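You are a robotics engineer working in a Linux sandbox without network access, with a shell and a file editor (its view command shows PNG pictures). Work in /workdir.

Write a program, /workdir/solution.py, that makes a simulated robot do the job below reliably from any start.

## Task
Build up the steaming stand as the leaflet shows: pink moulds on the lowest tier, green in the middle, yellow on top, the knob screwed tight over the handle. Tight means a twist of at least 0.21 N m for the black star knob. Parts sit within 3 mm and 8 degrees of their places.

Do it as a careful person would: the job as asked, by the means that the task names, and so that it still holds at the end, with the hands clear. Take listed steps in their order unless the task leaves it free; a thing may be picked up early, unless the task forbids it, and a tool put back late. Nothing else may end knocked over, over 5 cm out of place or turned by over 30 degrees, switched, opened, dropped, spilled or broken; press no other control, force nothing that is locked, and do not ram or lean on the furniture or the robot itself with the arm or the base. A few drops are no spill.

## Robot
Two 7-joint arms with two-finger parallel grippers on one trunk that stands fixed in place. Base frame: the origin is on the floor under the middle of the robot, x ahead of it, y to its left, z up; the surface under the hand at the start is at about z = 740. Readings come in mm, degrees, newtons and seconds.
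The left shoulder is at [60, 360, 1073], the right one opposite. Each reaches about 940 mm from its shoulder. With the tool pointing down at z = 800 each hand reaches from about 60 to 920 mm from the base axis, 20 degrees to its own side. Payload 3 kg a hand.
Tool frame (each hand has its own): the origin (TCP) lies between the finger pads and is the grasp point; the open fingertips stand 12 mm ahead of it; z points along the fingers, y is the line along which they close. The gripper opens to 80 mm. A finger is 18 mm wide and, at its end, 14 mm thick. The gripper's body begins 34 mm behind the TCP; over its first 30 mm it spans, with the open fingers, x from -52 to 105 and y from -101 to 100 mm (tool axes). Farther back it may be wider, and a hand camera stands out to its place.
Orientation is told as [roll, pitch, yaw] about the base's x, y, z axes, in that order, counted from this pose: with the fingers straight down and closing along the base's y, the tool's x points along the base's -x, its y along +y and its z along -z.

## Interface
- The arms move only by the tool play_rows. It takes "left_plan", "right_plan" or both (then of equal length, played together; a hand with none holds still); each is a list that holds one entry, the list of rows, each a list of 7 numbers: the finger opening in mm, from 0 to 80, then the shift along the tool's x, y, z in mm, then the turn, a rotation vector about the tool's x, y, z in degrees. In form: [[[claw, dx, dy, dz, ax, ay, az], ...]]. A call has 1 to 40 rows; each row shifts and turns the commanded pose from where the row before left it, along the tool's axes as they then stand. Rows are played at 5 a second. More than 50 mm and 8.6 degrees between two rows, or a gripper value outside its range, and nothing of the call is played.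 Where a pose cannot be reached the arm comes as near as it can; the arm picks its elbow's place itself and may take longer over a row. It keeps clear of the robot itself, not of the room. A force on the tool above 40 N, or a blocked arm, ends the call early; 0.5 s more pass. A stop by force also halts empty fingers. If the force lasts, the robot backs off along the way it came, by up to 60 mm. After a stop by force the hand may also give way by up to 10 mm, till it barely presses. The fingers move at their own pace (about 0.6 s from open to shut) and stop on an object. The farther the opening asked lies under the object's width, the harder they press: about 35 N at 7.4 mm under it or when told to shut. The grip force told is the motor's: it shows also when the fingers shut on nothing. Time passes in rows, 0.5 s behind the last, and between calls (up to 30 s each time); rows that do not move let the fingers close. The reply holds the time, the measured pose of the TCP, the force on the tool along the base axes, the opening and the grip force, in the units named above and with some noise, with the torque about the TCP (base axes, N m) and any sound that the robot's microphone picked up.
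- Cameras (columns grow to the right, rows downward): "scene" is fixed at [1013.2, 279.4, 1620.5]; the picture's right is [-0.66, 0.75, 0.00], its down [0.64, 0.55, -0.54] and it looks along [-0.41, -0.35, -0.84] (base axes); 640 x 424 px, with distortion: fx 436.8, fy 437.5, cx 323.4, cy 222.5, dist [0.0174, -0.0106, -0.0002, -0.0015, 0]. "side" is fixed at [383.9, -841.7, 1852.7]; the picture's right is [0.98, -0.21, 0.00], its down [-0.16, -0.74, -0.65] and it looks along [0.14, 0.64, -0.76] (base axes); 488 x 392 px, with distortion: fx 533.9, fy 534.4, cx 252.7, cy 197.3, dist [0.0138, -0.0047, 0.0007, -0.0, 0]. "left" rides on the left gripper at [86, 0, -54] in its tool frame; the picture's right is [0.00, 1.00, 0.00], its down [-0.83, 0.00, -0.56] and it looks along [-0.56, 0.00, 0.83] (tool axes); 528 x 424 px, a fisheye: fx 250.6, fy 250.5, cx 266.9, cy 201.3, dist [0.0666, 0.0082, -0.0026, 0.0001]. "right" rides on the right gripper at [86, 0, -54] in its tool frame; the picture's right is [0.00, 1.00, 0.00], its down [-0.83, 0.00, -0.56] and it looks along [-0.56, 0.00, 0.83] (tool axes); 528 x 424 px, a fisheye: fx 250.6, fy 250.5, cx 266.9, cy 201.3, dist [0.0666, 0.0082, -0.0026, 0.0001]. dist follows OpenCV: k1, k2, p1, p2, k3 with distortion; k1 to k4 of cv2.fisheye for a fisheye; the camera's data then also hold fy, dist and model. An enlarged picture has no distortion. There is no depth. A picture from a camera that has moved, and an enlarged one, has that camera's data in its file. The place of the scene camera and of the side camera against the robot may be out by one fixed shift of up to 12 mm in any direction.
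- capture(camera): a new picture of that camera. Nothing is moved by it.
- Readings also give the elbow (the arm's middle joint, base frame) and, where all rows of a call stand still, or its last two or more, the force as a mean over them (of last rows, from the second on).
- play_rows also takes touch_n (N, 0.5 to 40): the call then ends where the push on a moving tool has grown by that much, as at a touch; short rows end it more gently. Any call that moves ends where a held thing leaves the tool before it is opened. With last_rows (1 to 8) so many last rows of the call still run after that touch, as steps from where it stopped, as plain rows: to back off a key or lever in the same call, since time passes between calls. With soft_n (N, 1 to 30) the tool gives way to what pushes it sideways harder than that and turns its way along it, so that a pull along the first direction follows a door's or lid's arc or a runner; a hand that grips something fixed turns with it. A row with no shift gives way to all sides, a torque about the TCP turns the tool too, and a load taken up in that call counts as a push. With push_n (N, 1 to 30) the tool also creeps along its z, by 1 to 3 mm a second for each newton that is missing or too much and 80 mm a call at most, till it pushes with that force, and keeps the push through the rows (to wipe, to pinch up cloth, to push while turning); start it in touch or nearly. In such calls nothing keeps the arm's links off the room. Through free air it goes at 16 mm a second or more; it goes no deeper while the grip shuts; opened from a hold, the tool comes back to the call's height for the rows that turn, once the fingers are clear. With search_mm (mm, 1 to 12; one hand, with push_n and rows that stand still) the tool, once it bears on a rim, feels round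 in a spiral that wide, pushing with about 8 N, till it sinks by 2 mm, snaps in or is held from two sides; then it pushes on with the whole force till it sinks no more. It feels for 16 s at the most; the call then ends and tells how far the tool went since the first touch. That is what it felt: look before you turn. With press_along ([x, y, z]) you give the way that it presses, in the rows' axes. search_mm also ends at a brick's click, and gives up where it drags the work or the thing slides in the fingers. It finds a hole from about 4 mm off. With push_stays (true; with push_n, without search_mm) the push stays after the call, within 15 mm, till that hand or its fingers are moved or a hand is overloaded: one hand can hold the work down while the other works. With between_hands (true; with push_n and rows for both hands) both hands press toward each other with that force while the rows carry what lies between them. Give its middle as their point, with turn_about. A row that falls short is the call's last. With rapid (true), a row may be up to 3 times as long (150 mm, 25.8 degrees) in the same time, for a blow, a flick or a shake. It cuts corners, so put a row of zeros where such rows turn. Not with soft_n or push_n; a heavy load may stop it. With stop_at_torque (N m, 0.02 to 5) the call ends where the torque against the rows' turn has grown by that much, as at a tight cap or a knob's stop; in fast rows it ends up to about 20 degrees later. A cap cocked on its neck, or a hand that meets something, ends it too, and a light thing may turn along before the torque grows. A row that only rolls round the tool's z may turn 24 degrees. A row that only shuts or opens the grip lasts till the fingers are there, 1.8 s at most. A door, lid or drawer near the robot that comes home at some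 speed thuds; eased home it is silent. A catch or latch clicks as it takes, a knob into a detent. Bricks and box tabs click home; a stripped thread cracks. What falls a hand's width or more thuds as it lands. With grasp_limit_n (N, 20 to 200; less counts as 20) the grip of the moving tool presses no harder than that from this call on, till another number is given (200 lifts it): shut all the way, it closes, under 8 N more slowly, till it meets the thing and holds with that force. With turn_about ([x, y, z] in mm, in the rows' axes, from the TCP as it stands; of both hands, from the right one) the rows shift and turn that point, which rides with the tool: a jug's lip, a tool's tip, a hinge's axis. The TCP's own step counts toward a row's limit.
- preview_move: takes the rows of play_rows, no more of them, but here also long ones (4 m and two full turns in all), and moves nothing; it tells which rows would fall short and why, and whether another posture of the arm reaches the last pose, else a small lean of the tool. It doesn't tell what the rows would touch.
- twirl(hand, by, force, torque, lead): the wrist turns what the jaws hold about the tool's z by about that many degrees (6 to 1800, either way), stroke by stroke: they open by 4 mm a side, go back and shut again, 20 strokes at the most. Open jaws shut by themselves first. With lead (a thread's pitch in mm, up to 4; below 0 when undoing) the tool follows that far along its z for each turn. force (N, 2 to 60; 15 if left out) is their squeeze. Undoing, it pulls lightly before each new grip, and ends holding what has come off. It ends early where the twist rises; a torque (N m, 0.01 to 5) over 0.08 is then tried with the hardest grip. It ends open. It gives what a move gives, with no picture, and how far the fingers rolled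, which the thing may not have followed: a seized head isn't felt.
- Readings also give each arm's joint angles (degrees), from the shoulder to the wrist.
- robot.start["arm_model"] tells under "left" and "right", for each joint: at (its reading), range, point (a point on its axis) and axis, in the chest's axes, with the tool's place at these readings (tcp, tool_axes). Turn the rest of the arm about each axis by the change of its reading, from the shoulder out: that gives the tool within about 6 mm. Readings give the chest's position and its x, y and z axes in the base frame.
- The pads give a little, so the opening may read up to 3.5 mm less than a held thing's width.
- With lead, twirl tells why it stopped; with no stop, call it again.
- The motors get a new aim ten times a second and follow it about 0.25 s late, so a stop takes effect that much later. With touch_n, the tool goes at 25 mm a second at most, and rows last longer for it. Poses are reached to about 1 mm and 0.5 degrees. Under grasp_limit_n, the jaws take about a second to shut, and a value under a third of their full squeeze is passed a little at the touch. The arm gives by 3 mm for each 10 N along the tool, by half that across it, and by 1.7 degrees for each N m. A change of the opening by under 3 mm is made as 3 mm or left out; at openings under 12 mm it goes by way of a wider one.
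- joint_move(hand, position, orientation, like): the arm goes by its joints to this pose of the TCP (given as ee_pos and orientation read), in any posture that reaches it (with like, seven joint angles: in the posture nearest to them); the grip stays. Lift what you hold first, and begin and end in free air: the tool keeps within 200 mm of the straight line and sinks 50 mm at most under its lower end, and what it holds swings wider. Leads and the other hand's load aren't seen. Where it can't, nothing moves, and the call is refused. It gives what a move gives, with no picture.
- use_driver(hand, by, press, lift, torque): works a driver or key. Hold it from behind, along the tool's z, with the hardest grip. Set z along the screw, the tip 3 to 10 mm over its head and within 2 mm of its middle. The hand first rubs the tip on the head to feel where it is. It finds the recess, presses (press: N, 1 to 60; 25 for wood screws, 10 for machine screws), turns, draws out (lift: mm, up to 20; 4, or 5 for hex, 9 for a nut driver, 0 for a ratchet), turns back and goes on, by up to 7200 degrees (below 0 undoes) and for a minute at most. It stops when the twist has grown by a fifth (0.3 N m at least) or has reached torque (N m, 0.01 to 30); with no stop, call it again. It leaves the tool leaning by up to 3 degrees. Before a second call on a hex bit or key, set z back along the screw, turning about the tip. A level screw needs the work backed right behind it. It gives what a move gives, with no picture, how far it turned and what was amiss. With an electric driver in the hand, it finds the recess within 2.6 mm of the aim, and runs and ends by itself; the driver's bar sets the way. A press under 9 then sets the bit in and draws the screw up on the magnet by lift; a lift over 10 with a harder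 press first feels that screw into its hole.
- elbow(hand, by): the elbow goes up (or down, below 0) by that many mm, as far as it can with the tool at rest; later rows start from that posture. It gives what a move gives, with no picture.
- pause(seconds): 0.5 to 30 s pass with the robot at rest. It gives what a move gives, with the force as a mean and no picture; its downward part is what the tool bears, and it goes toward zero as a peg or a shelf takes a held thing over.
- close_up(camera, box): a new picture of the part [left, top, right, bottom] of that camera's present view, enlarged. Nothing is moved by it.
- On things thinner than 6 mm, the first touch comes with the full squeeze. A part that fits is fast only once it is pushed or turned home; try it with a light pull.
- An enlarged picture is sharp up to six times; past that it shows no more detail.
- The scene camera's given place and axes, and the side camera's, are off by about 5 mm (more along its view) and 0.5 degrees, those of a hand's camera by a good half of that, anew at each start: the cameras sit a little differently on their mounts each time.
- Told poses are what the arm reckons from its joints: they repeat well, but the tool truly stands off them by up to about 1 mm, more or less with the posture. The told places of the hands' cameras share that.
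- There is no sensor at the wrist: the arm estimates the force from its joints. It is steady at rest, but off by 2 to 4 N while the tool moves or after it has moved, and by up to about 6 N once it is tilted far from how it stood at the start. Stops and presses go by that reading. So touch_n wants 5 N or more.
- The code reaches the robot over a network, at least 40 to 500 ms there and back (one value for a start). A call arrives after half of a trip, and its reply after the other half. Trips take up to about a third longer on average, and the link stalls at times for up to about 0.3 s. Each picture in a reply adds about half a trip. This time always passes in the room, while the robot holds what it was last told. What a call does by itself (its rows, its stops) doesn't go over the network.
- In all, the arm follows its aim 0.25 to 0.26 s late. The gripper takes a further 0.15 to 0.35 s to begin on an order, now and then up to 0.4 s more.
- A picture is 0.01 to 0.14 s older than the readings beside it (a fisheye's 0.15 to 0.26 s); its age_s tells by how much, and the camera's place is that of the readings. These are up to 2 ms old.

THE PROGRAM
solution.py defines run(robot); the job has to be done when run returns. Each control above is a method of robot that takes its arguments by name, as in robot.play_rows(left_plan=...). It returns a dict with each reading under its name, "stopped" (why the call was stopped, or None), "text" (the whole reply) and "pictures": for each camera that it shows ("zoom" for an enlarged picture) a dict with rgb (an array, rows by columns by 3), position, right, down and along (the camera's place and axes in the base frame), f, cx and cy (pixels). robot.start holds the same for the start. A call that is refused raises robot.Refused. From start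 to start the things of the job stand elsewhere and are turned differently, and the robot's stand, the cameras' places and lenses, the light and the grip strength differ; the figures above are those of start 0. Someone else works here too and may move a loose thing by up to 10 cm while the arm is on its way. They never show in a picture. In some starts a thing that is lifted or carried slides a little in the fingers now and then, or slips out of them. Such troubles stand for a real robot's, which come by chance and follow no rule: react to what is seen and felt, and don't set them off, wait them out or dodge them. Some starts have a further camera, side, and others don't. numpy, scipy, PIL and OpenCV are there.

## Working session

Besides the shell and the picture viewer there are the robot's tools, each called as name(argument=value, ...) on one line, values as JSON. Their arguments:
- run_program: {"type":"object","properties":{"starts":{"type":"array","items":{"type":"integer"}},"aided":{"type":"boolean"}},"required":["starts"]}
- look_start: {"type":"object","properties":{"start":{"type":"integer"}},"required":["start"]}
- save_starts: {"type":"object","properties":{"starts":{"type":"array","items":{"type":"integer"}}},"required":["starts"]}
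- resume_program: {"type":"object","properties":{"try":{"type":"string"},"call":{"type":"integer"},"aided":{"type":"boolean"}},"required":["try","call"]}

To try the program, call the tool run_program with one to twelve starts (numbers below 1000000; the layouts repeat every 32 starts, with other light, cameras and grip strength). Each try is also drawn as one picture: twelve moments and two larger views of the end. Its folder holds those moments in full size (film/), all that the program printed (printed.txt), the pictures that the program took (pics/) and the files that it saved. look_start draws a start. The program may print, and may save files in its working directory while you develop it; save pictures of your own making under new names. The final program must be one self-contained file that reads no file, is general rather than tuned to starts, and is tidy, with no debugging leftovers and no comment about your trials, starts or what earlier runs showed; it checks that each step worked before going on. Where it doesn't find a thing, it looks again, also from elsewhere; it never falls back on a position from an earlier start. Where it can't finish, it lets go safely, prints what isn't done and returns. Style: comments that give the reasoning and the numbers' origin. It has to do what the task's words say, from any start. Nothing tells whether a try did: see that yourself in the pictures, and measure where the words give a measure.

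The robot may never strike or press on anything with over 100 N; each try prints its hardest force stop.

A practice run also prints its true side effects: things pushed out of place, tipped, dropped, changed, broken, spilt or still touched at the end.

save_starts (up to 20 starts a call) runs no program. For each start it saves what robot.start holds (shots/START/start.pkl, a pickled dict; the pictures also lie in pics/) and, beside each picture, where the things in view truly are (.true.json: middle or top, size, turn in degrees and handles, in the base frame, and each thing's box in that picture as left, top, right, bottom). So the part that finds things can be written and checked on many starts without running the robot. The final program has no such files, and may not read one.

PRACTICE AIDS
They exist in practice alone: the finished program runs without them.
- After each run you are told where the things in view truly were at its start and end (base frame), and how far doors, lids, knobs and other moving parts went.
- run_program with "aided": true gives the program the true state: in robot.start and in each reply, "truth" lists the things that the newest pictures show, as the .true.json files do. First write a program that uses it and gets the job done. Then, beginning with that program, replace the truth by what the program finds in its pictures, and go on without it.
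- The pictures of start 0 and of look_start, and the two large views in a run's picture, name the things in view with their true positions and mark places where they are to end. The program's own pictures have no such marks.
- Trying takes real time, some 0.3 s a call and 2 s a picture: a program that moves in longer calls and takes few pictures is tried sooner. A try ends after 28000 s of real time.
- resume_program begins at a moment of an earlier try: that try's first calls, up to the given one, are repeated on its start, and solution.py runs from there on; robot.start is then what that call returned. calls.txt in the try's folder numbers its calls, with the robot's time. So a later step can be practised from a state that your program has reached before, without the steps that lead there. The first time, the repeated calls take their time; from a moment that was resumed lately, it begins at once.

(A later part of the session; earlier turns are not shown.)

```bash
cd /workdir; cat runs/050_start31/printed.txt | head -40; grep -n "shape\|inspect" runs/050_start31/log.txt | head -80
```

```text
[481s c211] Setback: a mould has left its ring.
[1418s c564] Done: all parts are on the stand, and the knob is tight.
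173:== inspect c110 t=254
179:   AROUND shapes119 [(134, 47), (-134, 47), (-59, 47), (44, 22)] 
181:shape pink [762.95  40.94 762.  ] share 0.9 lean 2.71 off [-0.03  0.26  0.67]
182:shape pink [683.31  48.54 762.  ] share 0.95 lean 2.08 off [ 0.56 -0.34  0.8 ]
183:shape pink [675.72 -31.1  762.  ] share 0.97 lean 0.66 off [0.23 0.2  0.99]
184:shape pink [755.36 -38.69 762.  ] share 0.9 lean 0.57 off [ 0.87 -0.53  0.47]
333:== inspect c202 t=457
339:   AROUND shapes211 [(-44, 22), (75, 62), (135, 62), (-149, 62)] 
341:shape green [679.62  47.82 808.  ] share 0.98 lean 0.6 off [2.06 1.14 0.17]
342:shape green [672.56 -31.86 808.  ] share 0.98 lean 0.55 off [1.67 1.23 0.2 ]
343:shape green [752.25 -38.93 808.  ] share 0.97 lean 2.12 off [ 1.47  1.66 -0.25]
344:shape green [759.31  40.76 808.  ] share 0.97 lean 0.21 off [ 2.27  1.31 -0.02]
345:shape pink [759.82  40.83 762.  ] share 0.91 lean 0.24 off [ 2.43  2.44 -0.27]
346:shape pink [680.19  48.42 762.  ] share 0.95 lean 0.57 off [ 2.68  1.62 -0.25]
347:shape pink [672.59 -31.22 762.  ] share 0.91 lean 0.53 off [ 1.6   1.75 -0.01]
348:shape pink [752.23 -38.81 762.  ] share 0.96 lean 15.77 off [-3.75 -0.45  3.47]
360:== inspect c214 t=488
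368:   AROUND shapes225 [(-44, 22), (75, 62), (135, 62), (-149, 62)] 
370:shape green [680.07  48.03 808.  ] share 0.97 lean 1.43 off [1.63 1.26 0.18]
371:shape green [673.05 -31.66 808.  ] share 0.98 lean 0.53 off [0.75 0.63 0.6 ]
372:shape green [752.74 -38.68 808.  ] share 0.97 lean 1.33 off [0.73 1.02 0.07]
373:shape green [759.76  41.01 808.  ] share 0.97 lean 0.58 off [1.79 1.07 0.08]
374:shape pink [760.3   41.06 762.  ] share 0.91 lean 1.23 off [ 1.89  1.86 -0.33]
375:shape pink [680.66  48.65 762.  ] share 0.95 lean 0.27 off [2.06 1.91 0.02]
376:shape pink [673.06 -30.99 762.  ] share 0.92 lean 0.51 off [ 1.79  1.61 -0.1 ]
377:shape pink [752.7  -38.58 762.  ] share 0.97 lean 13.69 off [-2.78 -0.23  3.38]
455:== inspect c286 t=675
463:   AROUND shapes297 [(134, 47), (-134, 47), (-59, 47), (45, 22)] 
465:shape pink [762.47  40.92 762.  ] share 0.93 lean 2.1 off [-0.    0.03  0.35]
466:shape pink [682.83  48.57 762.  ] share 0.95 lean 1.66 off [ 0.64 -0.25  1.1 ]
467:shape pink [675.18 -31.06 762.  ] share 0.97 lean 0.63 off [0.17 0.55 0.21]
468:shape pink [754.82 -38.72 762.  ] share 0.94 lean 0.84 off [ 0.83 -0.66  0.32]
618:== inspect c379 t=885
626:   AROUND shapes390 [(-44, 22), (75, 62), (135, 62), (-149, 62)] 
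628:shape green [751.82 -38.22 808.  ] share 0.97 lean 1.49 off [1.45 1.27 0.  ]
629:shape green [759.96  41.36 808.  ] share 0.97 lean 0.53 off [ 2.94  1.84 -0.19]
630:shape green [680.37  49.5  808.  ] share 0.97 lean 0.69 off [1.57 1.33 0.1 ]
631:shape green [672.23 -30.08 808.  ] share 0.99 lean 0.5 off [1.64 1.31 0.27]
632:shape pink [759.35  41.37 762.  ] share 0.91 lean 0.56 off [ 2.85  1.4  -0.12]
633:shape pink [679.72  49.02 762.  ] share 0.96 lean 0.44 off [3.03 0.81 0.09]
634:shape pink [672.06 -30.61 762.  ] share 0.91 lean 1.08 off [ 2.79  1.16 -0.05]
635:shape pink [751.7  -38.26 762.  ] share 0.93 lean 38.71 off [-3.07 -0.87  2.23]
783:== inspect c472 t=1087
789:   AROUND shapes481 [(44, 22), (-75, 62), (-134, 62), (150, 62)] 
791:shape yellow [759.38  41.26 854.  ] share 0.96 lean 1.47 off [ 2.06 -0.74  0.6 ]
792:shape yellow [679.71  48.57 854.  ] share 0.97 lean 0.6 off [ 1.86 -1.1  -0.11]
793:shape yellow [672.41 -31.1  854.  ] share 0.96 lean 1.24 off [ 2.32 -1.21  0.32]
794:shape yellow [752.07 -38.41 854.  ] share 0.95 lean 0.17 off [ 2.29 -1.2   0.02]
795:shape green [752.25 -38.74 808.  ] share 0.94 lean 1.24 off [ 2.31 -0.19 -1.1 ]
796:shape green [760.39  40.85 808.  ] share 0.78 lean 1.64 off [1.67 0.79 0.44]
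797:shape green [680.81  48.99 808.  ] share 0.94 lean 3.94 off [1.5  0.27 0.71]
798:shape green [672.66 -30.6  808.  ] share 0.97 lean 2.58 off [ 1.48  0.43 -0.32]
799:shape pink [759.78  40.85 762.  ] share 0.7 lean 5.89 off [2.11 0.28 2.45]
800:shape pink [680.15  48.5  762.  ] share 0.91 lean 3.54 off [ 2.85 -0.64  0.12]
801:shape pink [672.5  -31.13 762.  ] share 0.93 lean 1.44 off [ 2.94 -0.   -0.98]
802:shape pink [752.13 -38.78 762.  ] share 0.93 lean 2.61 off [ 4.1  -0.98 -1.23]
828:== inspect c497 t=1146
837:   AROUND shapes508 [(44, 22), (-74, 62), (-134, 62), (149, 62)] 
839:shape yellow [759.37  41.85 854.  ] share 0.95 lean 1.58 off [ 2.14 -1.02  0.04]
840:shape yellow [679.67  48.78 854.  ] share 0.98 lean 0.16 off [ 2.33 -1.09  0.03]
841:shape yellow [672.73 -30.91 854.  ] share 0.97 lean 1.62 off [ 2.46 -1.18  0.33]
842:shape yellow [752.43 -37.85 854.  ] share 0.98 lean 0.7 off [ 2.33 -1.6  -0.14]
843:shape green [752.4  -38.35 808.  ] share 0.94 lean 1.09 off [ 2.25 -0.13 -1.29]
844:shape green [760.55  41.23 808.  ] share 0.64 lean 6.61 off [-4.53  2.09  3.74]
845:shape green [680.96  49.38 808.  ] share 0.93 lean 4.09 off [1.55 0.24 0.6 ]
846:shape green [672.82 -30.21 808.  ] share 0.98 lean 3.9 off [ 1.44 -0.06 -0.23]
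847:shape pink [759.94  41.24 762.  ] share 0.71 lean 5.0 off [ 2.53 -0.69  1.68]
848:shape pink [680.3   48.89 762.  ] share 0.91 lean 2.88 off [ 2.83 -0.71  0.11]
849:shape pink [672.65 -30.74 762.  ] share 0.95 lean 0.21 off [ 3.19 -0.27 -1.08]
850:shape pink [752.29 -38.39 762.  ] share 0.91 lean 4.13 off [ 4.09 -1.93 -1.8 ]
907:== inspect c551 t=1385
915:   AROUND shapes562 [(149, 62), (-134, 62), (-74, 62), (45, 22)] 
917:shape yellow [762.43  39.46 854.  ] share 0.95 lean 2.37 off [-0.31 -0.12  0.49]
918:shape yellow [682.94  48.49 854.  ] share 0.97 lean 0.67 off [-0.   -0.71 -0.4 ]
919:shape yellow [673.91 -31.   854.  ] share 0.97 lean 1.54 off [ 0.36 -0.61 -0.04]
920:shape yellow [753.4  -40.03 854.  ] share 0.98 lean 0.6 off [-0.23 -1.17 -0.36]
921:shape green [754.53 -39.59 808.  ] share 0.95 lean 1.52 off [-0.64 -0.07 -0.23]
922:shape green [762.67  40.   808.  ] share 0.87 lean 0.93 off [ 1.18 -0.13 -0.19]
923:shape green [683.08  48.14 808.  ] share 0.93 lean 0.61 off [0.79 1.63 0.14]
924:shape green [674.94 -31.45 808.  ] share 0.98 lean 0.73 off [-0.83  1.85 -0.43]
```

```bash
cd /workdir; cat dev/src/10_parts.py; sed -n 1,250p dev/src/40_job.py
```

```text
"""Builds up the steaming stand in the leaflet's order.

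Four pink moulds, a tier, four green moulds, a tier, four yellow moulds, the handle, the knob.
Every part is found in the hand cameras' pictures, looked at again just before it is gripped,
measured in the fingers just before it is set down, and checked once it is let go. Each full tier,
and the finished stand, is inspected from four sides. After any setback everything is looked at
anew; a mould that has left its ring is put right, and what lies above it comes off for that.
Units are mm, degrees and newtons; places are in the robot's base frame.
"""
from collections import Counter
from dataclasses import dataclass, field, replace

import cv2
import numpy as np
from scipy.optimize import least_squares, linear_sum_assignment
from scipy.spatial.transform import Rotation

# ---------------------------------------------------------------------------------------------
# The parts. Sizes are measured from enlarged pictures; heights count from a part's underside.
# ---------------------------------------------------------------------------------------------
TABLE = 740.0
WORKSPACE = ((240, -620), (970, 620))  # the corners of the part of the table that the hands can work on
COLOURS = ("pink", "green", "yellow")  # lowest tier first
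LEAFLET = (4 * [("mould", "pink")] + [("tier", "")] + 4 * [("mould", "green")] + [("tier", "")]
           + 4 * [("mould", "yellow")] + [("handle", ""), ("knob", "")])

MOULD_R, MOULD_H, MOULD_FOOT = 27.0, 26.0, 9.0  # the foot hangs through the ring
WAIST = (MOULD_FOOT + MOULD_H) / 2  # the middle of its wide part
RING_IN, RING_OUT, RING_H = 22.9, 31.0, 3.0
RINGS = 40.0 * np.array([[1, 1], [-1, 1], [-1, -1], [1, -1]])  # on the square post's diagonals
SEATS = np.c_[RINGS, np.full(4, RING_H - MOULD_FOOT)]  # of the moulds on a tier
HUB_R, HUB_H, HOLE = 11.0, 46.0, 11.2
FOOT_R, FOOT_H, LOWEST_TIER = 70.0, 12.0, 28.0  # the lowest tier is fixed to the stand
POST, POST_TOP, STUD_R, STUD_TOP, PITCH = 10.0, 179.0, 4.0, 195.0, 1.25
HANDLE_L, HANDLE_W, HANDLE_H, HANDLE_R = 110.0, 17.7, 13.4, 12.8
KNOB_R, KNOB_H, KNOB_LOBES, KNOB_COLLAR = 16.0, 19.9, 8, 6.7
TURNS = 6  # the knob sinks over the stud by itself, all but this last part of its way
THREAD = TURNS * PITCH


def turn(x=0.0, y=0.0, z=0.0):
    """The rotation matrix of a rotation vector in degrees."""
    return Rotation.from_rotvec([x, y, z], degrees=True).as_matrix()


def wrap(angle, period=360.0):
    return (angle + period / 2) % period - period / 2


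def circle(radius, z, count, centre=(0.0, 0.0)):
    angle = np.arange(count) * 2 * np.pi / count
    return np.stack([centre[0] + radius * np.cos(angle), centre[1] + radius * np.sin(angle),
                     np.full(count, float(z))], -1)


@dataclass(eq=False)
class Thing:
    """A part: its kind, the middle of its underside and its axes (columns)."""
    kind: str
    at: np.ndarray
    axes: np.ndarray = field(default_factory=lambda: np.eye(3))
    colour: str = ""

    @property
    def key(self):
        return self.kind, self.colour

    @property
    def name(self):
        return f"{self.colour} {self.kind}".strip()

    @property
    def yaw(self):
        return np.degrees(np.arctan2(self.axes[1, 0], self.axes[0, 0]))

    @property
    def lean(self):
        return np.degrees(np.arccos(np.clip(self.axes[2, 2], -1, 1)))

    @property
    def waist(self):
        return self.points([0, 0, WAIST])

    @property
    def astray(self):
        """For a part that is off its place: whether it is a mould that does not stand on the table."""
        return self.kind == "mould" and (self.lean > 8 or self.at[2] > TABLE + 4)

    def points(self, local):
        return self.at + np.asarray(local, float) @ self.axes.T

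    def moved(self, at=None, axes=None):
        return replace(self, at=self.at if at is None else np.array(at, float),
                       axes=self.axes if axes is None else axes)

    def flipped(self):
        return lying(self.colour, self.waist, -self.axes[:, 2])

    def cylinders(self):
        """The part as upright cylinders, rows of x, y, radius, bottom, top."""
        local = np.array(SOLIDS[self.kind])
        low = self.points(np.c_[local[:, :2], local[:, 3]])
        high = self.points(np.c_[local[:, :2], local[:, 4]])
        rise = local[:, 2] * np.sin(np.radians(self.lean))
        return np.c_[(low + high)[:, :2] / 2, local[:, 2],
                     np.minimum(low, high)[:, 2] - rise, np.maximum(low, high)[:, 2] + rise]


def lying(colour, waist, axis):
    """The mould that has its waist there and its axis that way."""
    axes = np.linalg.svd(np.array([axis], float))[2][[1, 2, 0]].T
    axes[:, 2] = axis
    return Thing("mould", waist - WAIST * axes[:, 2], axes, colour)


SOLIDS = {
    "mould": [(0, 0, MOULD_R, MOULD_FOOT, MOULD_H), (0, 0, RING_IN - 1, 0, MOULD_FOOT)],
    "tier": [(0, 0, HUB_R, 0, HUB_H)] + [(x, y, RING_OUT, 0, RING_H) for x, y in RINGS],
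    "post": [(0, 0, FOOT_R, 0, FOOT_H), (0, 0, POST / 2 ** 0.5, 0, POST_TOP), (0, 0, STUD_R, 0, STUD_TOP)],
    "handle": [(x, 0, HANDLE_R, 0, HANDLE_H) for x in (-46, -30, -15, 0, 15, 30, 46)],
    "knob": [(0, 0, KNOB_R, 0, KNOB_H)],
}


# ---------------------------------------------------------------------------------------------
# The job.
# ---------------------------------------------------------------------------------------------
@dataclass
class Grasp:
    """How a kind of part is taken."""
    width: float        # between the pads
    opening: float      # of the fingers while they come and go
    floor: float        # height on the part that the fingertips stay above
    tilts: dict         # the tilts to choose from, each with what it costs against the best
    twists: tuple       # turns of the part against the hand
    period: float       # turn after which the part may be taken the same way again
    seat_period: float  # and after which it fits its place again
    windows: tuple = ()       # points on the held part through which the stud can be seen
    rough_twists: tuple = ()  # further turns, which the shutting fingers undo in part


GRASPS = {
    # Leaning away from the post gives the hand room there, and the arm a longer reach.
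    "mould": Grasp(2 * MOULD_R, 64, MOULD_FOOT + 2.5, {35: 0, 25: 1, 45: 2, 53: 4, 12: 6, 0: 7}, (0,), 10, 10),
    # At about 50 degrees the post rises between the palm and the camera, so that a tier can be
    # carried all the way down it.
    "tier": Grasp(2 * HUB_R, 40, HUB_H - 22, {50: 0, 53: 0.5, 35: 2, 10: 2}, tuple(range(0, 90, 10)), 90, 90,
                  np.c_[RINGS, np.zeros(4)]),
    "handle": Grasp(2 * HANDLE_R, 56, 2.5, {35: 0, 25: 1, 12: 2, 0: 2, 45: 3}, (0, -12, 12), 180, 90,
                    [(x, y, 0) for x in (-40, 40) for y in (-27, 27)], (-30, 30, -45, 45)),
    # The wrist can only screw about the tool's z, so the knob goes on with the hand upright.
    # With a lobe toward each pad the knob lies firmest between them.
    "knob": Grasp(1.9 * KNOB_R, 46, 8.0, {0: 0}, (0,), 45, 15, circle(70, 0, 72)),
    "post": Grasp(POST, 46, POST_TOP - 11, {0: 0}, (0,), 90, 90),
}
HOVER = 55.0  # above a grip: the fingertips then clear everything on the table
TOUCH = 7.0   # the force reading wanders by up to 4 N on the move
# A loose tier that is knocked, or forced over, can throw its moulds out of their rings. So parts
# come down the last 3 mm at 3 mm a second, and are let go just as they lie in their places.
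LANDING, GENTLE = 3.0, 0.6
# The stand is loose. Pressed on the table with 15 N it takes 0.45 N m before it turns along, which
# also keeps the thread from harm. Undoing that takes more; from 25 N on the pads slide down the knob.
PUSH, UNDOING_PUSH = 15.0, 22.0
TIGHT = 0.26  # N m: the 0.21 that is asked for, and the 0.05 that its measurement may be off
ASIDE = 42.0  # how far the stand may be set aside; 5 cm would count as out of place
PATIENCE = 6  # setbacks in a row before the job is given up
ATTEMPTS = 150  # steps in all: enough to take the stand apart and build it again twice
TILTS = (-25, -12, 0, 12, 25, 35, 45, 53)  # beyond these, camera or palm would touch the table


def grips(kind, rough=False):
    """The ways to hold such a part: the part in tool axes, and the cost of each way.

    Rough ways only serve to move it about on the table: with any tilt, askew, or 7 mm short of
    the pads' middle, which lengthens the arm's reach by as much.
    """
    grasp, ways = GRASPS[kind], []
    for tilt, cost in ({20: 2, 35: 2, 48: 2, **grasp.tilts} if rough else grasp.tilts).items():
        axes = tool_axes(np.array([0, 0, 0, 0, tilt]))
        # The part's axis runs through the pads' middle, 3 mm ahead of the TCP; their lowest
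        # corner lies 9 mm from there along both x and z.
        height = grasp.floor + 9 * (abs(axes[2, 0]) + abs(axes[2, 2]))
        for twist in grasp.twists + grasp.rough_twists * rough:
            for short in (0, 7) if rough and tilt > 40 else (0,):
                held = Thing(kind, (0, 0, 3) + axes.T @ (short, 0, -height), axes.T @ turn(z=twist))
                ways.append((held, cost + 0.5 * short + 0.05 * abs(twist) * (kind == "handle")))
    return ways


class Job:
    def __init__(self, robot):
        self.robot = robot
        self.hands = [Hand(robot, "right"), Hand(robot, "left")]
        # The post with its foot, its fixed tier, then each part as it is put on. Until the stand
        # is found, they are kept at the origin.
        self.stand = [Thing("post", np.array([0, 0, TABLE])), Thing("tier", np.array([0, 0, TABLE + LOWEST_TIER]))]
        self.loose = []     # the parts that lie about
        self.span = None    # of the parts on the table: least y, greatest y, greatest x
        self.aside = 0.0    # the shift by which the stand has been set aside
        self.tried = []     # the grips that were chosen since a part last went on: side and held part
        self.setbacks = 0   # since then
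        self.thread = 0.0   # degrees that the knob on the post has still to turn before it bears
        self.tight = False

    # ----- What is known of the table -----

    def needed(self):
        """How many of each part are still off the stand."""
        return Counter(LEAFLET) - Counter(thing.key for thing in self.stand[2:])

    def missing(self):
        return self.needed() - Counter(thing.key for thing in self.loose)

    def in_order(self):
        """Whether no part is on the stand without all those that the leaflet puts on before it."""
        return [thing.key for thing in self.stand[2:]] == LEAFLET[:len(self.stand) - 2]

    def forget(self, thing):
        (self.loose if thing in self.loose else self.stand).remove(thing)

    def from_post(self, thing):
        return np.hypot(*(thing.at - self.stand[0].at)[:2])

    def others(self, *but):
        return [thing for thing in self.stand + self.loose if thing not in but]

    def obstacles(self, *but):
        rows = [thing.cylinders() for thing in self.others(*but)]
        if self.span is None:  # until the table is surveyed, anything low may be anywhere
            return np.vstack(rows + [[600, 0, 2000, TABLE, TABLE + 70]])
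        # Other people's things stand around the parts' patch; a cylinder this wide acts as a wall.
        right, left, far, wide = *self.span, 1e4
        return np.vstack(rows + [[600, right - 110 - wide, wide, TABLE, TABLE + 40],
                                 [600, left + 85 + wide, wide, TABLE, TABLE + 70],
                                 [far + 90 + wide, 0, wide, TABLE, TABLE + 120]])

    def top(self):
        """The highest tier so far, with the moulds in it."""
        first = max(k for k, thing in enumerate(self.stand) if thing.kind == "tier")
        return [thing for thing in self.stand[first:] if thing.kind in ("tier", "mould")]

    def follow(self, part, seen):
        """Moves the stand to where one of its parts is now seen."""
        pivot, shift, angle = part.at, (seen.at - part.at) * (1, 1, 0), wrap(seen.yaw - part.yaw)
        # Only the fixed tier tells the post's turn well: a loose one has 7 degrees of play on it,
        # and the post's own top is too small. Their small turns are not passed on.
        if part is self.stand[1] or np.linalg.norm(shift) > 5 or abs(angle) > 7:
            turning = self.stand
        else:
            turning = self.top() if part.kind == "tier" else []
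        for thing in self.stand:
            moved, = shifted([thing], pivot, shift, turn(z=angle * (thing in turning)))
            thing.at, thing.axes = moved.at, moved.axes

    # ----- Looking -----

    def use(self, hand):
        """Clears the way for this hand by sending the other to rest."""
        for other in self.hands:
            if other is not hand and np.linalg.norm(other.pose[:3] - other.rest[:3]) > 20:
                self.park(other)

    def park(self, hand):
        if not hand.go(hand.rest[None], np.zeros(1), self.obstacles()):
            hand.reset()

    def refresh(self, hand):
        """Gives the arm its usual posture again, which creeps with each loop that the hand makes."""
        self.park(hand)
        hand.reset()

    def go(self, hand, poses, marks, then):
        """Travels to the best of the marked poses, if need be with a fresh posture; False if there is no way."""
        if hand.go(poses, marks, self.obstacles(), then):
            return True
        if not np.isfinite(marks).any():
            return False
        self.refresh(hand)
        return hand.go(poses, marks, self.obstacles(), then)

    def face(self, hand, point, distance=330, yaw=None, tilt=25, sight=25):
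        """Turns the hand's camera on the point. A sight of 25 degrees is the middle of what the fingers leave free."""
        self.use(hand)
        yaw = hand.pose[3] if yaw is None else yaw
        return hand.face(np.array(point, float), distance, self.obstacles(), yaw, tilt, sight)

    def around(self, point, distance, reach):
        """The shapes within reach of the point, seen from four sides."""
        tilt = -15 if point[2] > TABLE + 40 else 0  # on the stand, from low enough to see under a tier
        # The hand on the point's side goes first, unless the other is much nearer.
        for hand in sorted(self.hands, key=lambda h: 0.5 * np.linalg.norm(h.pose[:2] - point[:2]) - h.sign * point[1]):
            yaws, views = 180 - hand.sign * np.array([-45, 45, 135, 225]), []
            for yaw in yaws[::1 if abs(yaws[0] - hand.pose[3]) < 135 else -1]:
                if self.face(hand, point, distance, yaw, tilt, sight=48):
                    views.append(hand.look(point + reach * np.vstack([np.eye(3), -np.eye(3)])))
            if len(views) > 2:
                self.refresh(hand)
                return Shapes(views, point, reach)
        raise Blocked("neither camera can be brought to look from all sides")

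    def locate(self, point, colour):
        """The mould of that colour that lies near the point, however it lies; or None."""
        return self.around(point, 250, 80).search(colour, self.others())

    def views(self, near=None):
        """Pictures of the table from above, one place after another; with near, the nearest first."""
        places = [(820, -170), (480, -190), (480, 170), (820, 170), (650, 300), (400, 0), (650, -350), (860, 0),
                  (650, 0), (330, -300), (330, 300), (820, -380), (820, 330)]
        if near is not None:
            places = sorted([tuple(near[:2])] + places, key=lambda place: np.linalg.norm(place - near[:2]))
        # Each further search looks from a little elsewhere, and from another side.
        aside = turn(z=137 * self.setbacks) @ (50 * (self.setbacks > 1), 0, 0)
        for x, y in places:
            for hand in sorted(self.hands, key=lambda hand: -hand.sign * y):
                yaw = 180 - hand.sign * np.interp(x, (500, 750), (30, 190)) + aside[1]
                if self.face(hand, aside + (x, y, TABLE), yaw=yaw):
                    yield hand.look()
                    break

    def review(self, view):
        """Brings up to date what is known of the loose parts in this picture."""
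        for thing in [thing for thing in self.loose if not thing.astray]:
            others, ray = self.others(thing), view.eye - thing.at
            if np.hypot(*ray[:2]) < ray[2] and view.shows(view.outline([thing])[0], others).mean() > 0.9:
                found = find_near(view, thing, 8, others)
                if found:
                    thing.at, thing.axes = found.at, found.axes
                elif tinted(view, thing, others) < 0.5:
                    self.loose.remove(thing)
        threaded = next((key for key in self.needed() if key[0] != "mould"), None)
        if self.setbacks and threaded in self.missing():
            self.recount(view, self.seats(*threaded)[0])
        for (kind, colour), count in self.missing().items():
            self.loose += spot(view, kind, colour, count, self.others(), self.setbacks > 0)

    def recount(self, view, seat):
        """Looks whether the next part for the post is on it already, where a step that went wrong may have left it."""
        ray = view.eye - seat.at
        if np.hypot(*ray[:2]) > 0.8 * ray[2]:
            return
        view = view.hand.look(np.vstack([circle(95, self.top()[0].at[2], 12, seat.at),
                                         self.stand[0].points([[0, 0, STUD_TOP + 30]])]))
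        # A tier or the handle may also hang on the post's shoulder, the knob anywhere on its thread.
        for height in (0, 4, THREAD) if seat.kind == "knob" else (0, TABLE + POST_TOP - seat.at[2]):
            found = find_near(view, seat.moved(seat.at + (0, 0, height)), 4, self.others())
            if found and self.from_post(found) < 2.8:
                (self.stand if seat.kind == "knob" or not height else self.loose).append(found)
                return

    def survey(self, near=None):
        """Looks about until every part that is off the stand is known."""
        decoys = []
        for view in self.views(near):
            self.review(view)
            # A mould that has fallen may lie on its side or on its head.
            for colour in COLOURS if self.setbacks else ():
                for middle in patches(view, colour, TABLE + 20, 24, 0.3, self.others() + decoys,
                                      self.missing()["mould", colour]):
                    found = self.locate(middle, colour)
                    (self.loose if found else decoys).append(found or lying(colour, middle, (0, 0, 1)))
            if not self.missing():
                break
        rows = np.vstack([thing.at for thing in self.others()])
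        span = rows[:, 1].min(), rows[:, 1].max(), rows[:, 0].max()
        self.span = span if self.span is None else (min(span[0], self.span[0]), *np.maximum(span, self.span)[1:])

    def fit_stand(self, view, top, others=()):
        """Fits the top tier with its moulds. These have a millimetre of play, and a loose tier rocks."""
        rock = 0 if self.top()[0] is self.stand[1] else 2
        found = fit(view, top, (4, 4, 0, rock, rock, 4), others, play=1.2)
        if found.match < SURE["stand"] and len(top) > 1:
            # With moulds out of their places, the steel between them still tells; a little less surely.
```

```bash
cd /workdir; sed -n 250,560p dev/src/40_job.py
```

```text
            # With moulds out of their places, the steel between them still tells; a little less surely.
            bare = fit(view, top[:1], (4, 4, 0, rock, rock, 4), [*others, *top[1:]], play=1.2)
            if bare.match - 0.1 > found.match:
                return Fit(bare.things + top[1:], bare.match - 0.1, found.sight)
        return found

    def see_stand(self, views, more=()):
        """Finds the top tier close to where it was last seen, behind the further things that may hide it."""
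        top = self.top()
        for reach, turns in ((0, [0]), (12, range(-24, 25, 4))):
            for view in views:
                found = self.fit_stand(view, sweep(view, top, reach, turns), self.others(*top) + list(more))
                if found.sight > 0.15 and found.match > SURE["stand"]:
                    return self.follow(top[0], found.thing)
        raise Blocked("the stand is no longer where it was seen")

    def search_stand(self, view):
        """Looks for the stand anywhere in the picture; False if it is not there."""
        top, best = self.top(), Fit([])
        for middle in patches(view, None, (TABLE + top[0].at[2]) / 2, 60, 0.4, [], 4):
            guess = shifted(top, top[0].at, (middle - top[0].at) * (1, 1, 0), np.eye(3))
            found = self.fit_stand(view, sweep(view, guess, 60, range(-44, 45, 4)))
            best = max(best, found, key=lambda each: each.match * each.sight)
        if best.match < 0.42:
            return False
        # Shifted by one ring, half of the outline still fits; so most of it has to be in sight.
        found = self.fit_stand(view.hand.look(circle(100, top[0].at[2] + 10, 12, best.thing.at)), best.things)
        # Where it was last seen a poorer match will do, as moulds that are astray may cover it.
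        unmoved = np.linalg.norm(found.thing.at - top[0].at) < 10
        if found.sight < 0.65 or found.match < SURE["stand"] - 0.17 * unmoved:
            return False
        self.follow(top[0], found.thing)
        return True

    def find_stand(self):
        if not any(map(self.search_stand, self.views(self.stand[0].at if self.stand[0].at[0] else None))):
            raise Blocked("the stand cannot be found")

    def inspect(self):
        """Finds anew which moulds sit in their rings, and how others lie near the stand; False if any has left."""
        middle = np.r_[self.stand[0].at[:2], max(self.top()[0].at[2] - 20, TABLE + 30)]
        shapes = self.around(middle, 310, 135)
        try:
            self.see_stand(shapes.views[::-1])
        except Blocked:
            if not self.setbacks:  # after a setback it has just been found from above, where less of it is hidden
                raise
        self.loose = [thing for thing in self.loose if not thing.astray or self.from_post(thing) > 100]
        tiers, count = dict(zip(COLOURS, [part for part in self.stand if part.kind == "tier"])), len(self.stand)
        for colour in COLOURS[::-1]:  # from the top down, as each tier hides part of the next
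            for at in tiers[colour].points(SEATS) if colour in tiers else ():
                self.stand = [part for part in self.stand if part.colour != colour or np.linalg.norm(part.at - at) > 30]
                seat = Thing("mould", at, colour=colour)
                if shapes.seated(seat, self.others()):
                    self.stand.insert(self.stand.index(tiers[colour]) + 1, seat)
            while self.missing()["mould", colour] and (found := shapes.search(colour, self.others())):
                self.loose.append(found)
        return len(self.stand) >= count

    def calibrate(self, hand):
        """Finds how the hand's camera truly sits, by viewing the lowest tier from all sides."""
        for _ in range(3):
            sightings = []
            for yaw, tilt, distance in ((10, 0, 270), (100, 25, 330), (200, 0, 270), (200, 45, 250)):
                tier = self.stand[1]
                if not self.face(hand, tier.at, distance, 180 - hand.sign * yaw, tilt):
                    continue
                view = hand.look(circle(95, tier.at[2], 12, tier.at))
                found = fit(view, sweep(view, [tier], 16, (-4, 0, 4)), (3, 3, 8, 1, 1, 3), self.stand[:1])
                if found.match < SURE["tier"]:
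                    self.find_stand()
                    break
                sightings.append((view, found))
            if len(sightings) >= 3:
                mount, bias, discord = solve_mount(sightings, TABLE + LOWEST_TIER)
                if discord < 1.0:  # more means that the stand was moved between the views
                    hand.mount, hand.bias = mount, bias
                    hand.pose[2] -= bias
                    return
        raise Blocked(f"the {hand.side} camera cannot be calibrated")

    # ----- Choosing -----

    def varied(self, marks):
        """With each setback, poses that are marked a little worse get more of a chance."""
        return marks + np.random.default_rng(self.setbacks).normal(0, 0.7 * self.setbacks, len(marks))

    def best_marks(self, hand, ways, place, period, obstacles):
        """For each way to hold a part, the mark of the best pose that has it at that place."""
        sets = [hand.poses_for(held, place, period) for held, _ in ways]
        marks = hand.rate(np.vstack(sets), GRASPS[place.kind].opening, obstacles)
        return np.array([m.max(initial=-np.inf) for m in np.split(marks, np.cumsum([len(s) for s in sets])[:-1])])

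    def best_hand(self, thing, ways, obstacles):
        """The hand that can best take the thing in one of those ways, and its mark."""
        marks = [self.best_marks(hand, ways, thing, GRASPS[thing.kind].period, obstacles).max() for hand in self.hands]
        return self.hands[np.argmax(marks)], max(marks)

    def options(self, things, seats, ways):
        """The marks for taking each thing to each seat, by [thing, seat, hand, way to hold it]."""
        grasp = GRASPS[things[0].kind]
        takes = np.array([[self.best_marks(hand, ways, thing, grasp.period, self.obstacles(thing))
                           for hand in self.hands] for thing in things])[:, None]
        puts = np.array([[self.best_marks(hand, ways, seat, grasp.seat_period, self.obstacles())
                          for hand in self.hands] for seat in seats])[None]
        # After a setback the same hand with the same tilt is a worse bet.
        tries = np.array([[sum(side == hand.side and np.allclose(old.axes[:, 2], held.axes[:, 2])
                               for side, old in self.tried) for held, _ in ways] for hand in self.hands])
        return np.minimum(takes, puts) + 0.2 * (takes + puts) - [cost for _, cost in ways] - 3 * tries

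    def choose(self, things, seats, rough=False):
        """The next thing, seat, hand and grip, such that the other things can still reach the other seats."""
        if not seats:
            return None
        ways = grips(things[0].kind, rough)
        marks = self.options(things, seats, ways)
        best = marks.max((2, 3)).clip(-100)
        pairs = [pair for pair in zip(*linear_sum_assignment(-best))
                 if best[pair] > -100 and (rough or self.balances(seats[pair[1]]))]
        if not pairs:
            return None
        # The hardest pair goes first, while the tier is still empty around its seat.
        pair = min(pairs, key=lambda pair: best[pair])
        hand, way = np.unravel_index(marks[pair].argmax(), marks[pair].shape)
        return things[pair[0]], seats[pair[1]], self.hands[hand], ways[way][0]

    def balances(self, seat):
        """A loose tier tips under one mould, or two side by side; so its second goes opposite the first."""
        tier, *moulds = self.top()
        return tier is self.stand[1] or len(moulds) != 1 or np.linalg.norm(seat.at - moulds[0].at) > 100

    def free_places(self, thing):
        """Places on the table with room for the thing and the fingers, the roomiest near the middle first."""
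        grid = level_grid((360, -300), (760, 300), TABLE, 20).reshape(-1, 3)
        size = np.abs(thing.cylinders()[:, :2] - thing.at[:2]).max() * 1.42 + thing.cylinders()[:, 2].max()
        room = clearance(grid[:, None], size, self.obstacles(thing))
        room = np.minimum(room, np.linalg.norm(grid - self.stand[0].at, axis=1) - 190)  # room for the palm
        outward = np.linalg.norm(grid[:, :2] - (540, 0), axis=1)
        marks = np.where(room > 12, room.clip(None, 60) - 0.08 * outward, -np.inf)
        places = []
        while len(places) < 5 and np.isfinite(marks.max()):
            places.append(Thing(thing.kind, grid[marks.argmax()], colour=thing.colour))
            marks[np.linalg.norm(grid - places[-1].at, axis=1) < 70] = -np.inf
        return places

    def seats(self, kind, colour):
        """The places on the stand where the next part of that kind may go."""
        post, (tier, *moulds) = self.stand[0], self.top()
        if kind == "mould":
            seats = [Thing(kind, at, colour=colour) for at in tier.points(SEATS)]
            return [seat for seat in seats if not overlaps(seat, moulds + self.loose)]
        height = tier.at[2] + HUB_H + HANDLE_H * (kind == "knob")
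        return [Thing(kind, np.r_[post.at[:2], height], post.axes)]

    # ----- Taking and putting down -----

    def approach(self, hand, held, place, period, height, *but):
        """Travels to that height above the best pose that has the held part at that place."""
        poses = hand.poses_for(held, place, period)
        marks = hand.rate(poses, GRASPS[place.kind].opening, self.obstacles(*but))
        marks = self.varied(marks - 0.01 * np.abs(poses[:, 3] - hand.pose[3]))
        if not self.go(hand, raised(poses, height), marks, poses):
            raise Blocked(f"the {hand.side} arm finds no way with the {place.name}")

    def pick(self, hand, thing, held):
        grasp = GRASPS[thing.kind]
        self.tried.append((hand.side, held))
        self.use(hand)
        hand.claw = grasp.opening
        self.approach(hand, held, thing, grasp.period, HOVER, thing)
        reach = np.abs(OUTLINES[thing.kind][:, :2]).max() + 14
        view = hand.look(np.vstack([circle(reach, z, 12, thing.at) for z in (thing.at[2], thing.at[2] + 26)]))
        found = find_near(view, thing, 12, self.others(thing))
        if not found:
            self.forget(thing)
            raise Blocked(f"the {thing.name} is no longer where it was seen")
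        thing.at, thing.axes = found.at, found.axes
        pose = hand.nearest(hand.poses_for(held, thing, grasp.period))
        self.clasp(hand, thing, pose, grasp.width - 4.5)  # the pads give by up to 3.5 mm
        self.forget(thing)
        hand.hold(thing)
        hand.held.at[1] = 0  # the fingers have centred it

    def clasp(self, hand, thing, pose, narrowest):
        """Goes down to that pose and shuts the fingers on the thing."""
        hand.move(raised(pose, HOVER - 15))
        if hand.move(pose, touch_n=TOUCH):
            raise Blocked(f"the fingers met something on their way down to the {thing.name}")
        hand.grip(0)
        if not narrowest < hand.width < GRASPS[thing.kind].width + 4:
            raise Blocked(f"the fingers shut to {hand.width:.0f} mm, not on the {thing.name}")

    def see_held(self, hand, view=None):
        """Measures how the part sits in the fingers, in which it may have slid or swung."""
        part = hand.carried()
        view = view or hand.look(part.points(OUTLINES[part.kind][:, :3]))
        slid = fit(view, [part], (4, 1, 8, 1, 1.5, 4), (), hand.pose[3])
        swung = fit(view, [part], (10, 1, 14, 1, 25, 8), (), hand.pose[3])
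        found = swung if swung.match > slid.match + 0.12 else slid
        if found.match < SURE[part.kind]:
            raise Blocked(f"the {part.name} does not sit in the fingers as it should")
        hand.hold(found.thing)

    def release(self, hand, height=HOVER):
        """Opens the fingers and lifts them clear; returns the part as it was let go."""
        part = hand.carried()
        hand.held = None
        hand.grip(GRASPS[part.kind].opening)
        hand.move(raised(hand.pose, height))
        return part

    def set_down(self, hand, places):
        """Puts the held part on the table, at the first of the places that the hand can reach."""
        for place in places:
            if np.isfinite(self.best_marks(hand, [(hand.held, 0)], place, 15, self.obstacles())[0]):
                self.approach(hand, hand.held, place, 15, HOVER)
                hand.move(raised(hand.nearest(hand.poses_for(hand.held, place, 15)), -1), touch_n=TOUCH)
                part = self.release(hand)
                self.loose.append(place.moved(axes=turn(z=part.yaw)))
                return
        raise Blocked(f"there is no room to put down the {hand.held.name}")

    # ----- Putting on -----

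    def seat_mould(self, hand, seat):
        """Brings the held mould just over its ring, measuring both anew before each move, and lets it in."""
        tier = self.top()[0]
        ring = (seat.at - tier.at) @ tier.axes
        self.approach(hand, hand.held, seat, 10, 45)
        for _ in range(5):
            view = hand.look(np.vstack([circle(80, tier.at[2], 12, tier.at),
                                        hand.carried().points(circle(36, MOULD_H, 12))]))
            self.see_held(hand, view)
            self.see_stand([view], [hand.carried()])
            seat.at = tier.points(ring)
            off = hand.carried().at - seat.at
            log("mould off", off)
            pose = hand.nearest(hand.poses_for(hand.held, seat, 10))
            # The foot has a millimetre of play in the ring.
            if off[2] < MOULD_FOOT + 4 and np.hypot(*off[:2]) < 1.1:
                break
            hand.move(raised(pose, MOULD_FOOT + 1), touch_n=TOUCH)
        else:
            raise Blocked(f"the {seat.name} cannot be brought over its ring")
        # The held mould's rounded rim makes it seem 0.7 mm lower than it is. It is let go a
        # millimetre above its seat, unless it has to press a tipped tier back level.
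        tipped = tier is not self.stand[1] and len(self.top()) == 2
        hand.move(raised(pose, LANDING), touch_n=TOUCH)
        # The joints lag by 0.4 mm at random, so making up for all of the last lag would overshoot.
        lag = hand.pose - raised(pose, LANDING)
        hand.move(raised(pose, -0.7 if tipped else 0.4) + 0.4 * lag, step=GENTLE, touch_n=TOUCH)
        log("mould end", hand.carried().at - seat.at)
        self.release(hand)
        view = hand.look(circle(95, tier.at[2] + 10, 12, tier.at))
        self.see_stand([view], [seat])
        self.stand.append(seat.moved(tier.points(ring)))
        if not all(seems_seated(view, mould, self.others(mould)) for mould in self.top()[1:]):
            raise Blocked(f"a {seat.name} does not seem to sit in its ring")

    def see_post(self, hand):
        post = self.stand[0]
        view = hand.look(np.vstack([circle(12, post.at[2] + z, 8, post.at) for z in (POST_TOP, STUD_TOP)]))
        # The two hands' cameras may disagree by 5 mm.
        starts = [post], sweep(view, [post], 9, [0])
        found = max((fit(view, start, (4, 4, 0, 0, 0, 4), self.others(post)) for start in starts),
                    key=lambda each: each.match)
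        if found.match < SURE["post"]:
            raise Blocked("the post is no longer where it was seen")
        self.follow(post, found.thing)

    def line_up(self, hand):
        """Brings the held part's hole just over the stud; returns the pose that has it in its place."""
        kind, post = hand.held.kind, self.stand[0]
        grasp, seat = GRASPS[kind], self.seats(kind, "")[0]
        above = TABLE + STUD_TOP + 12 - seat.at[2]
        poses = hand.poses_for(hand.held, seat, grasp.seat_period)
        # First the hand stands aside, so that its camera sees the stud through a ring or past the part.
        aside = raised(poses, above)
        for pose in aside:
            eye = pose[:3] + tool_axes(pose) @ hand.eye
            windows = hand.carried(pose).points(grasp.windows)
            ray = windows[np.linalg.norm(windows - eye, axis=1).argmin()] - eye
            pose[:2] += post.at[:2] - (eye + ray * (TABLE + STUD_TOP - eye[2]) / ray[2])[:2]
        marks = np.minimum(*(hand.rate(these, grasp.opening, self.obstacles()) for these in (poses, aside)))
        if not self.go(hand, aside, marks - 0.01 * np.abs(poses[:, 3] - hand.pose[3]), poses):
            raise Blocked(f"the {hand.side} arm finds no way to the post with the {kind}")
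        self.see_held(hand)
        self.see_post(hand)
        pose = hand.nearest(hand.poses_for(hand.held, self.seats(kind, "")[0], grasp.seat_period))
        hand.move(raised(pose, above), raised(pose, above - 8))
        return pose

    def lower(self, hand, stop, enough):
        """Takes the held part down over the post to `stop` above its place, or at least to `enough`."""
        for _ in range(3):
            pose = self.line_up(hand)
            # The holes leave half a millimetre of play. Where the part comes to bear on the stud or on
            # the post's shoulder instead, it is rubbed there in growing circles until it drops in.
            for radius in (0, 0.7, 1.3, 1.9):
                if radius:
                    hand.rub(radius)
                hand.move(raised(pose, stop), touch_n=TOUCH)
                log("left", radius, hand.pose[2] - pose[2])
                if hand.pose[2] < pose[2] + enough:
                    return
            hand.move(raised(hand.pose, TABLE + STUD_TOP + 12 - hand.carried().at[2]))
        raise Blocked(f"the {hand.held.name} does not go down the post")

    def confirm(self, hand, part):
        """Looks whether the part that was just let go sits at its height on the post."""
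        seat = self.seats(part.kind, "")[0].moved(axes=turn(z=part.yaw))
```

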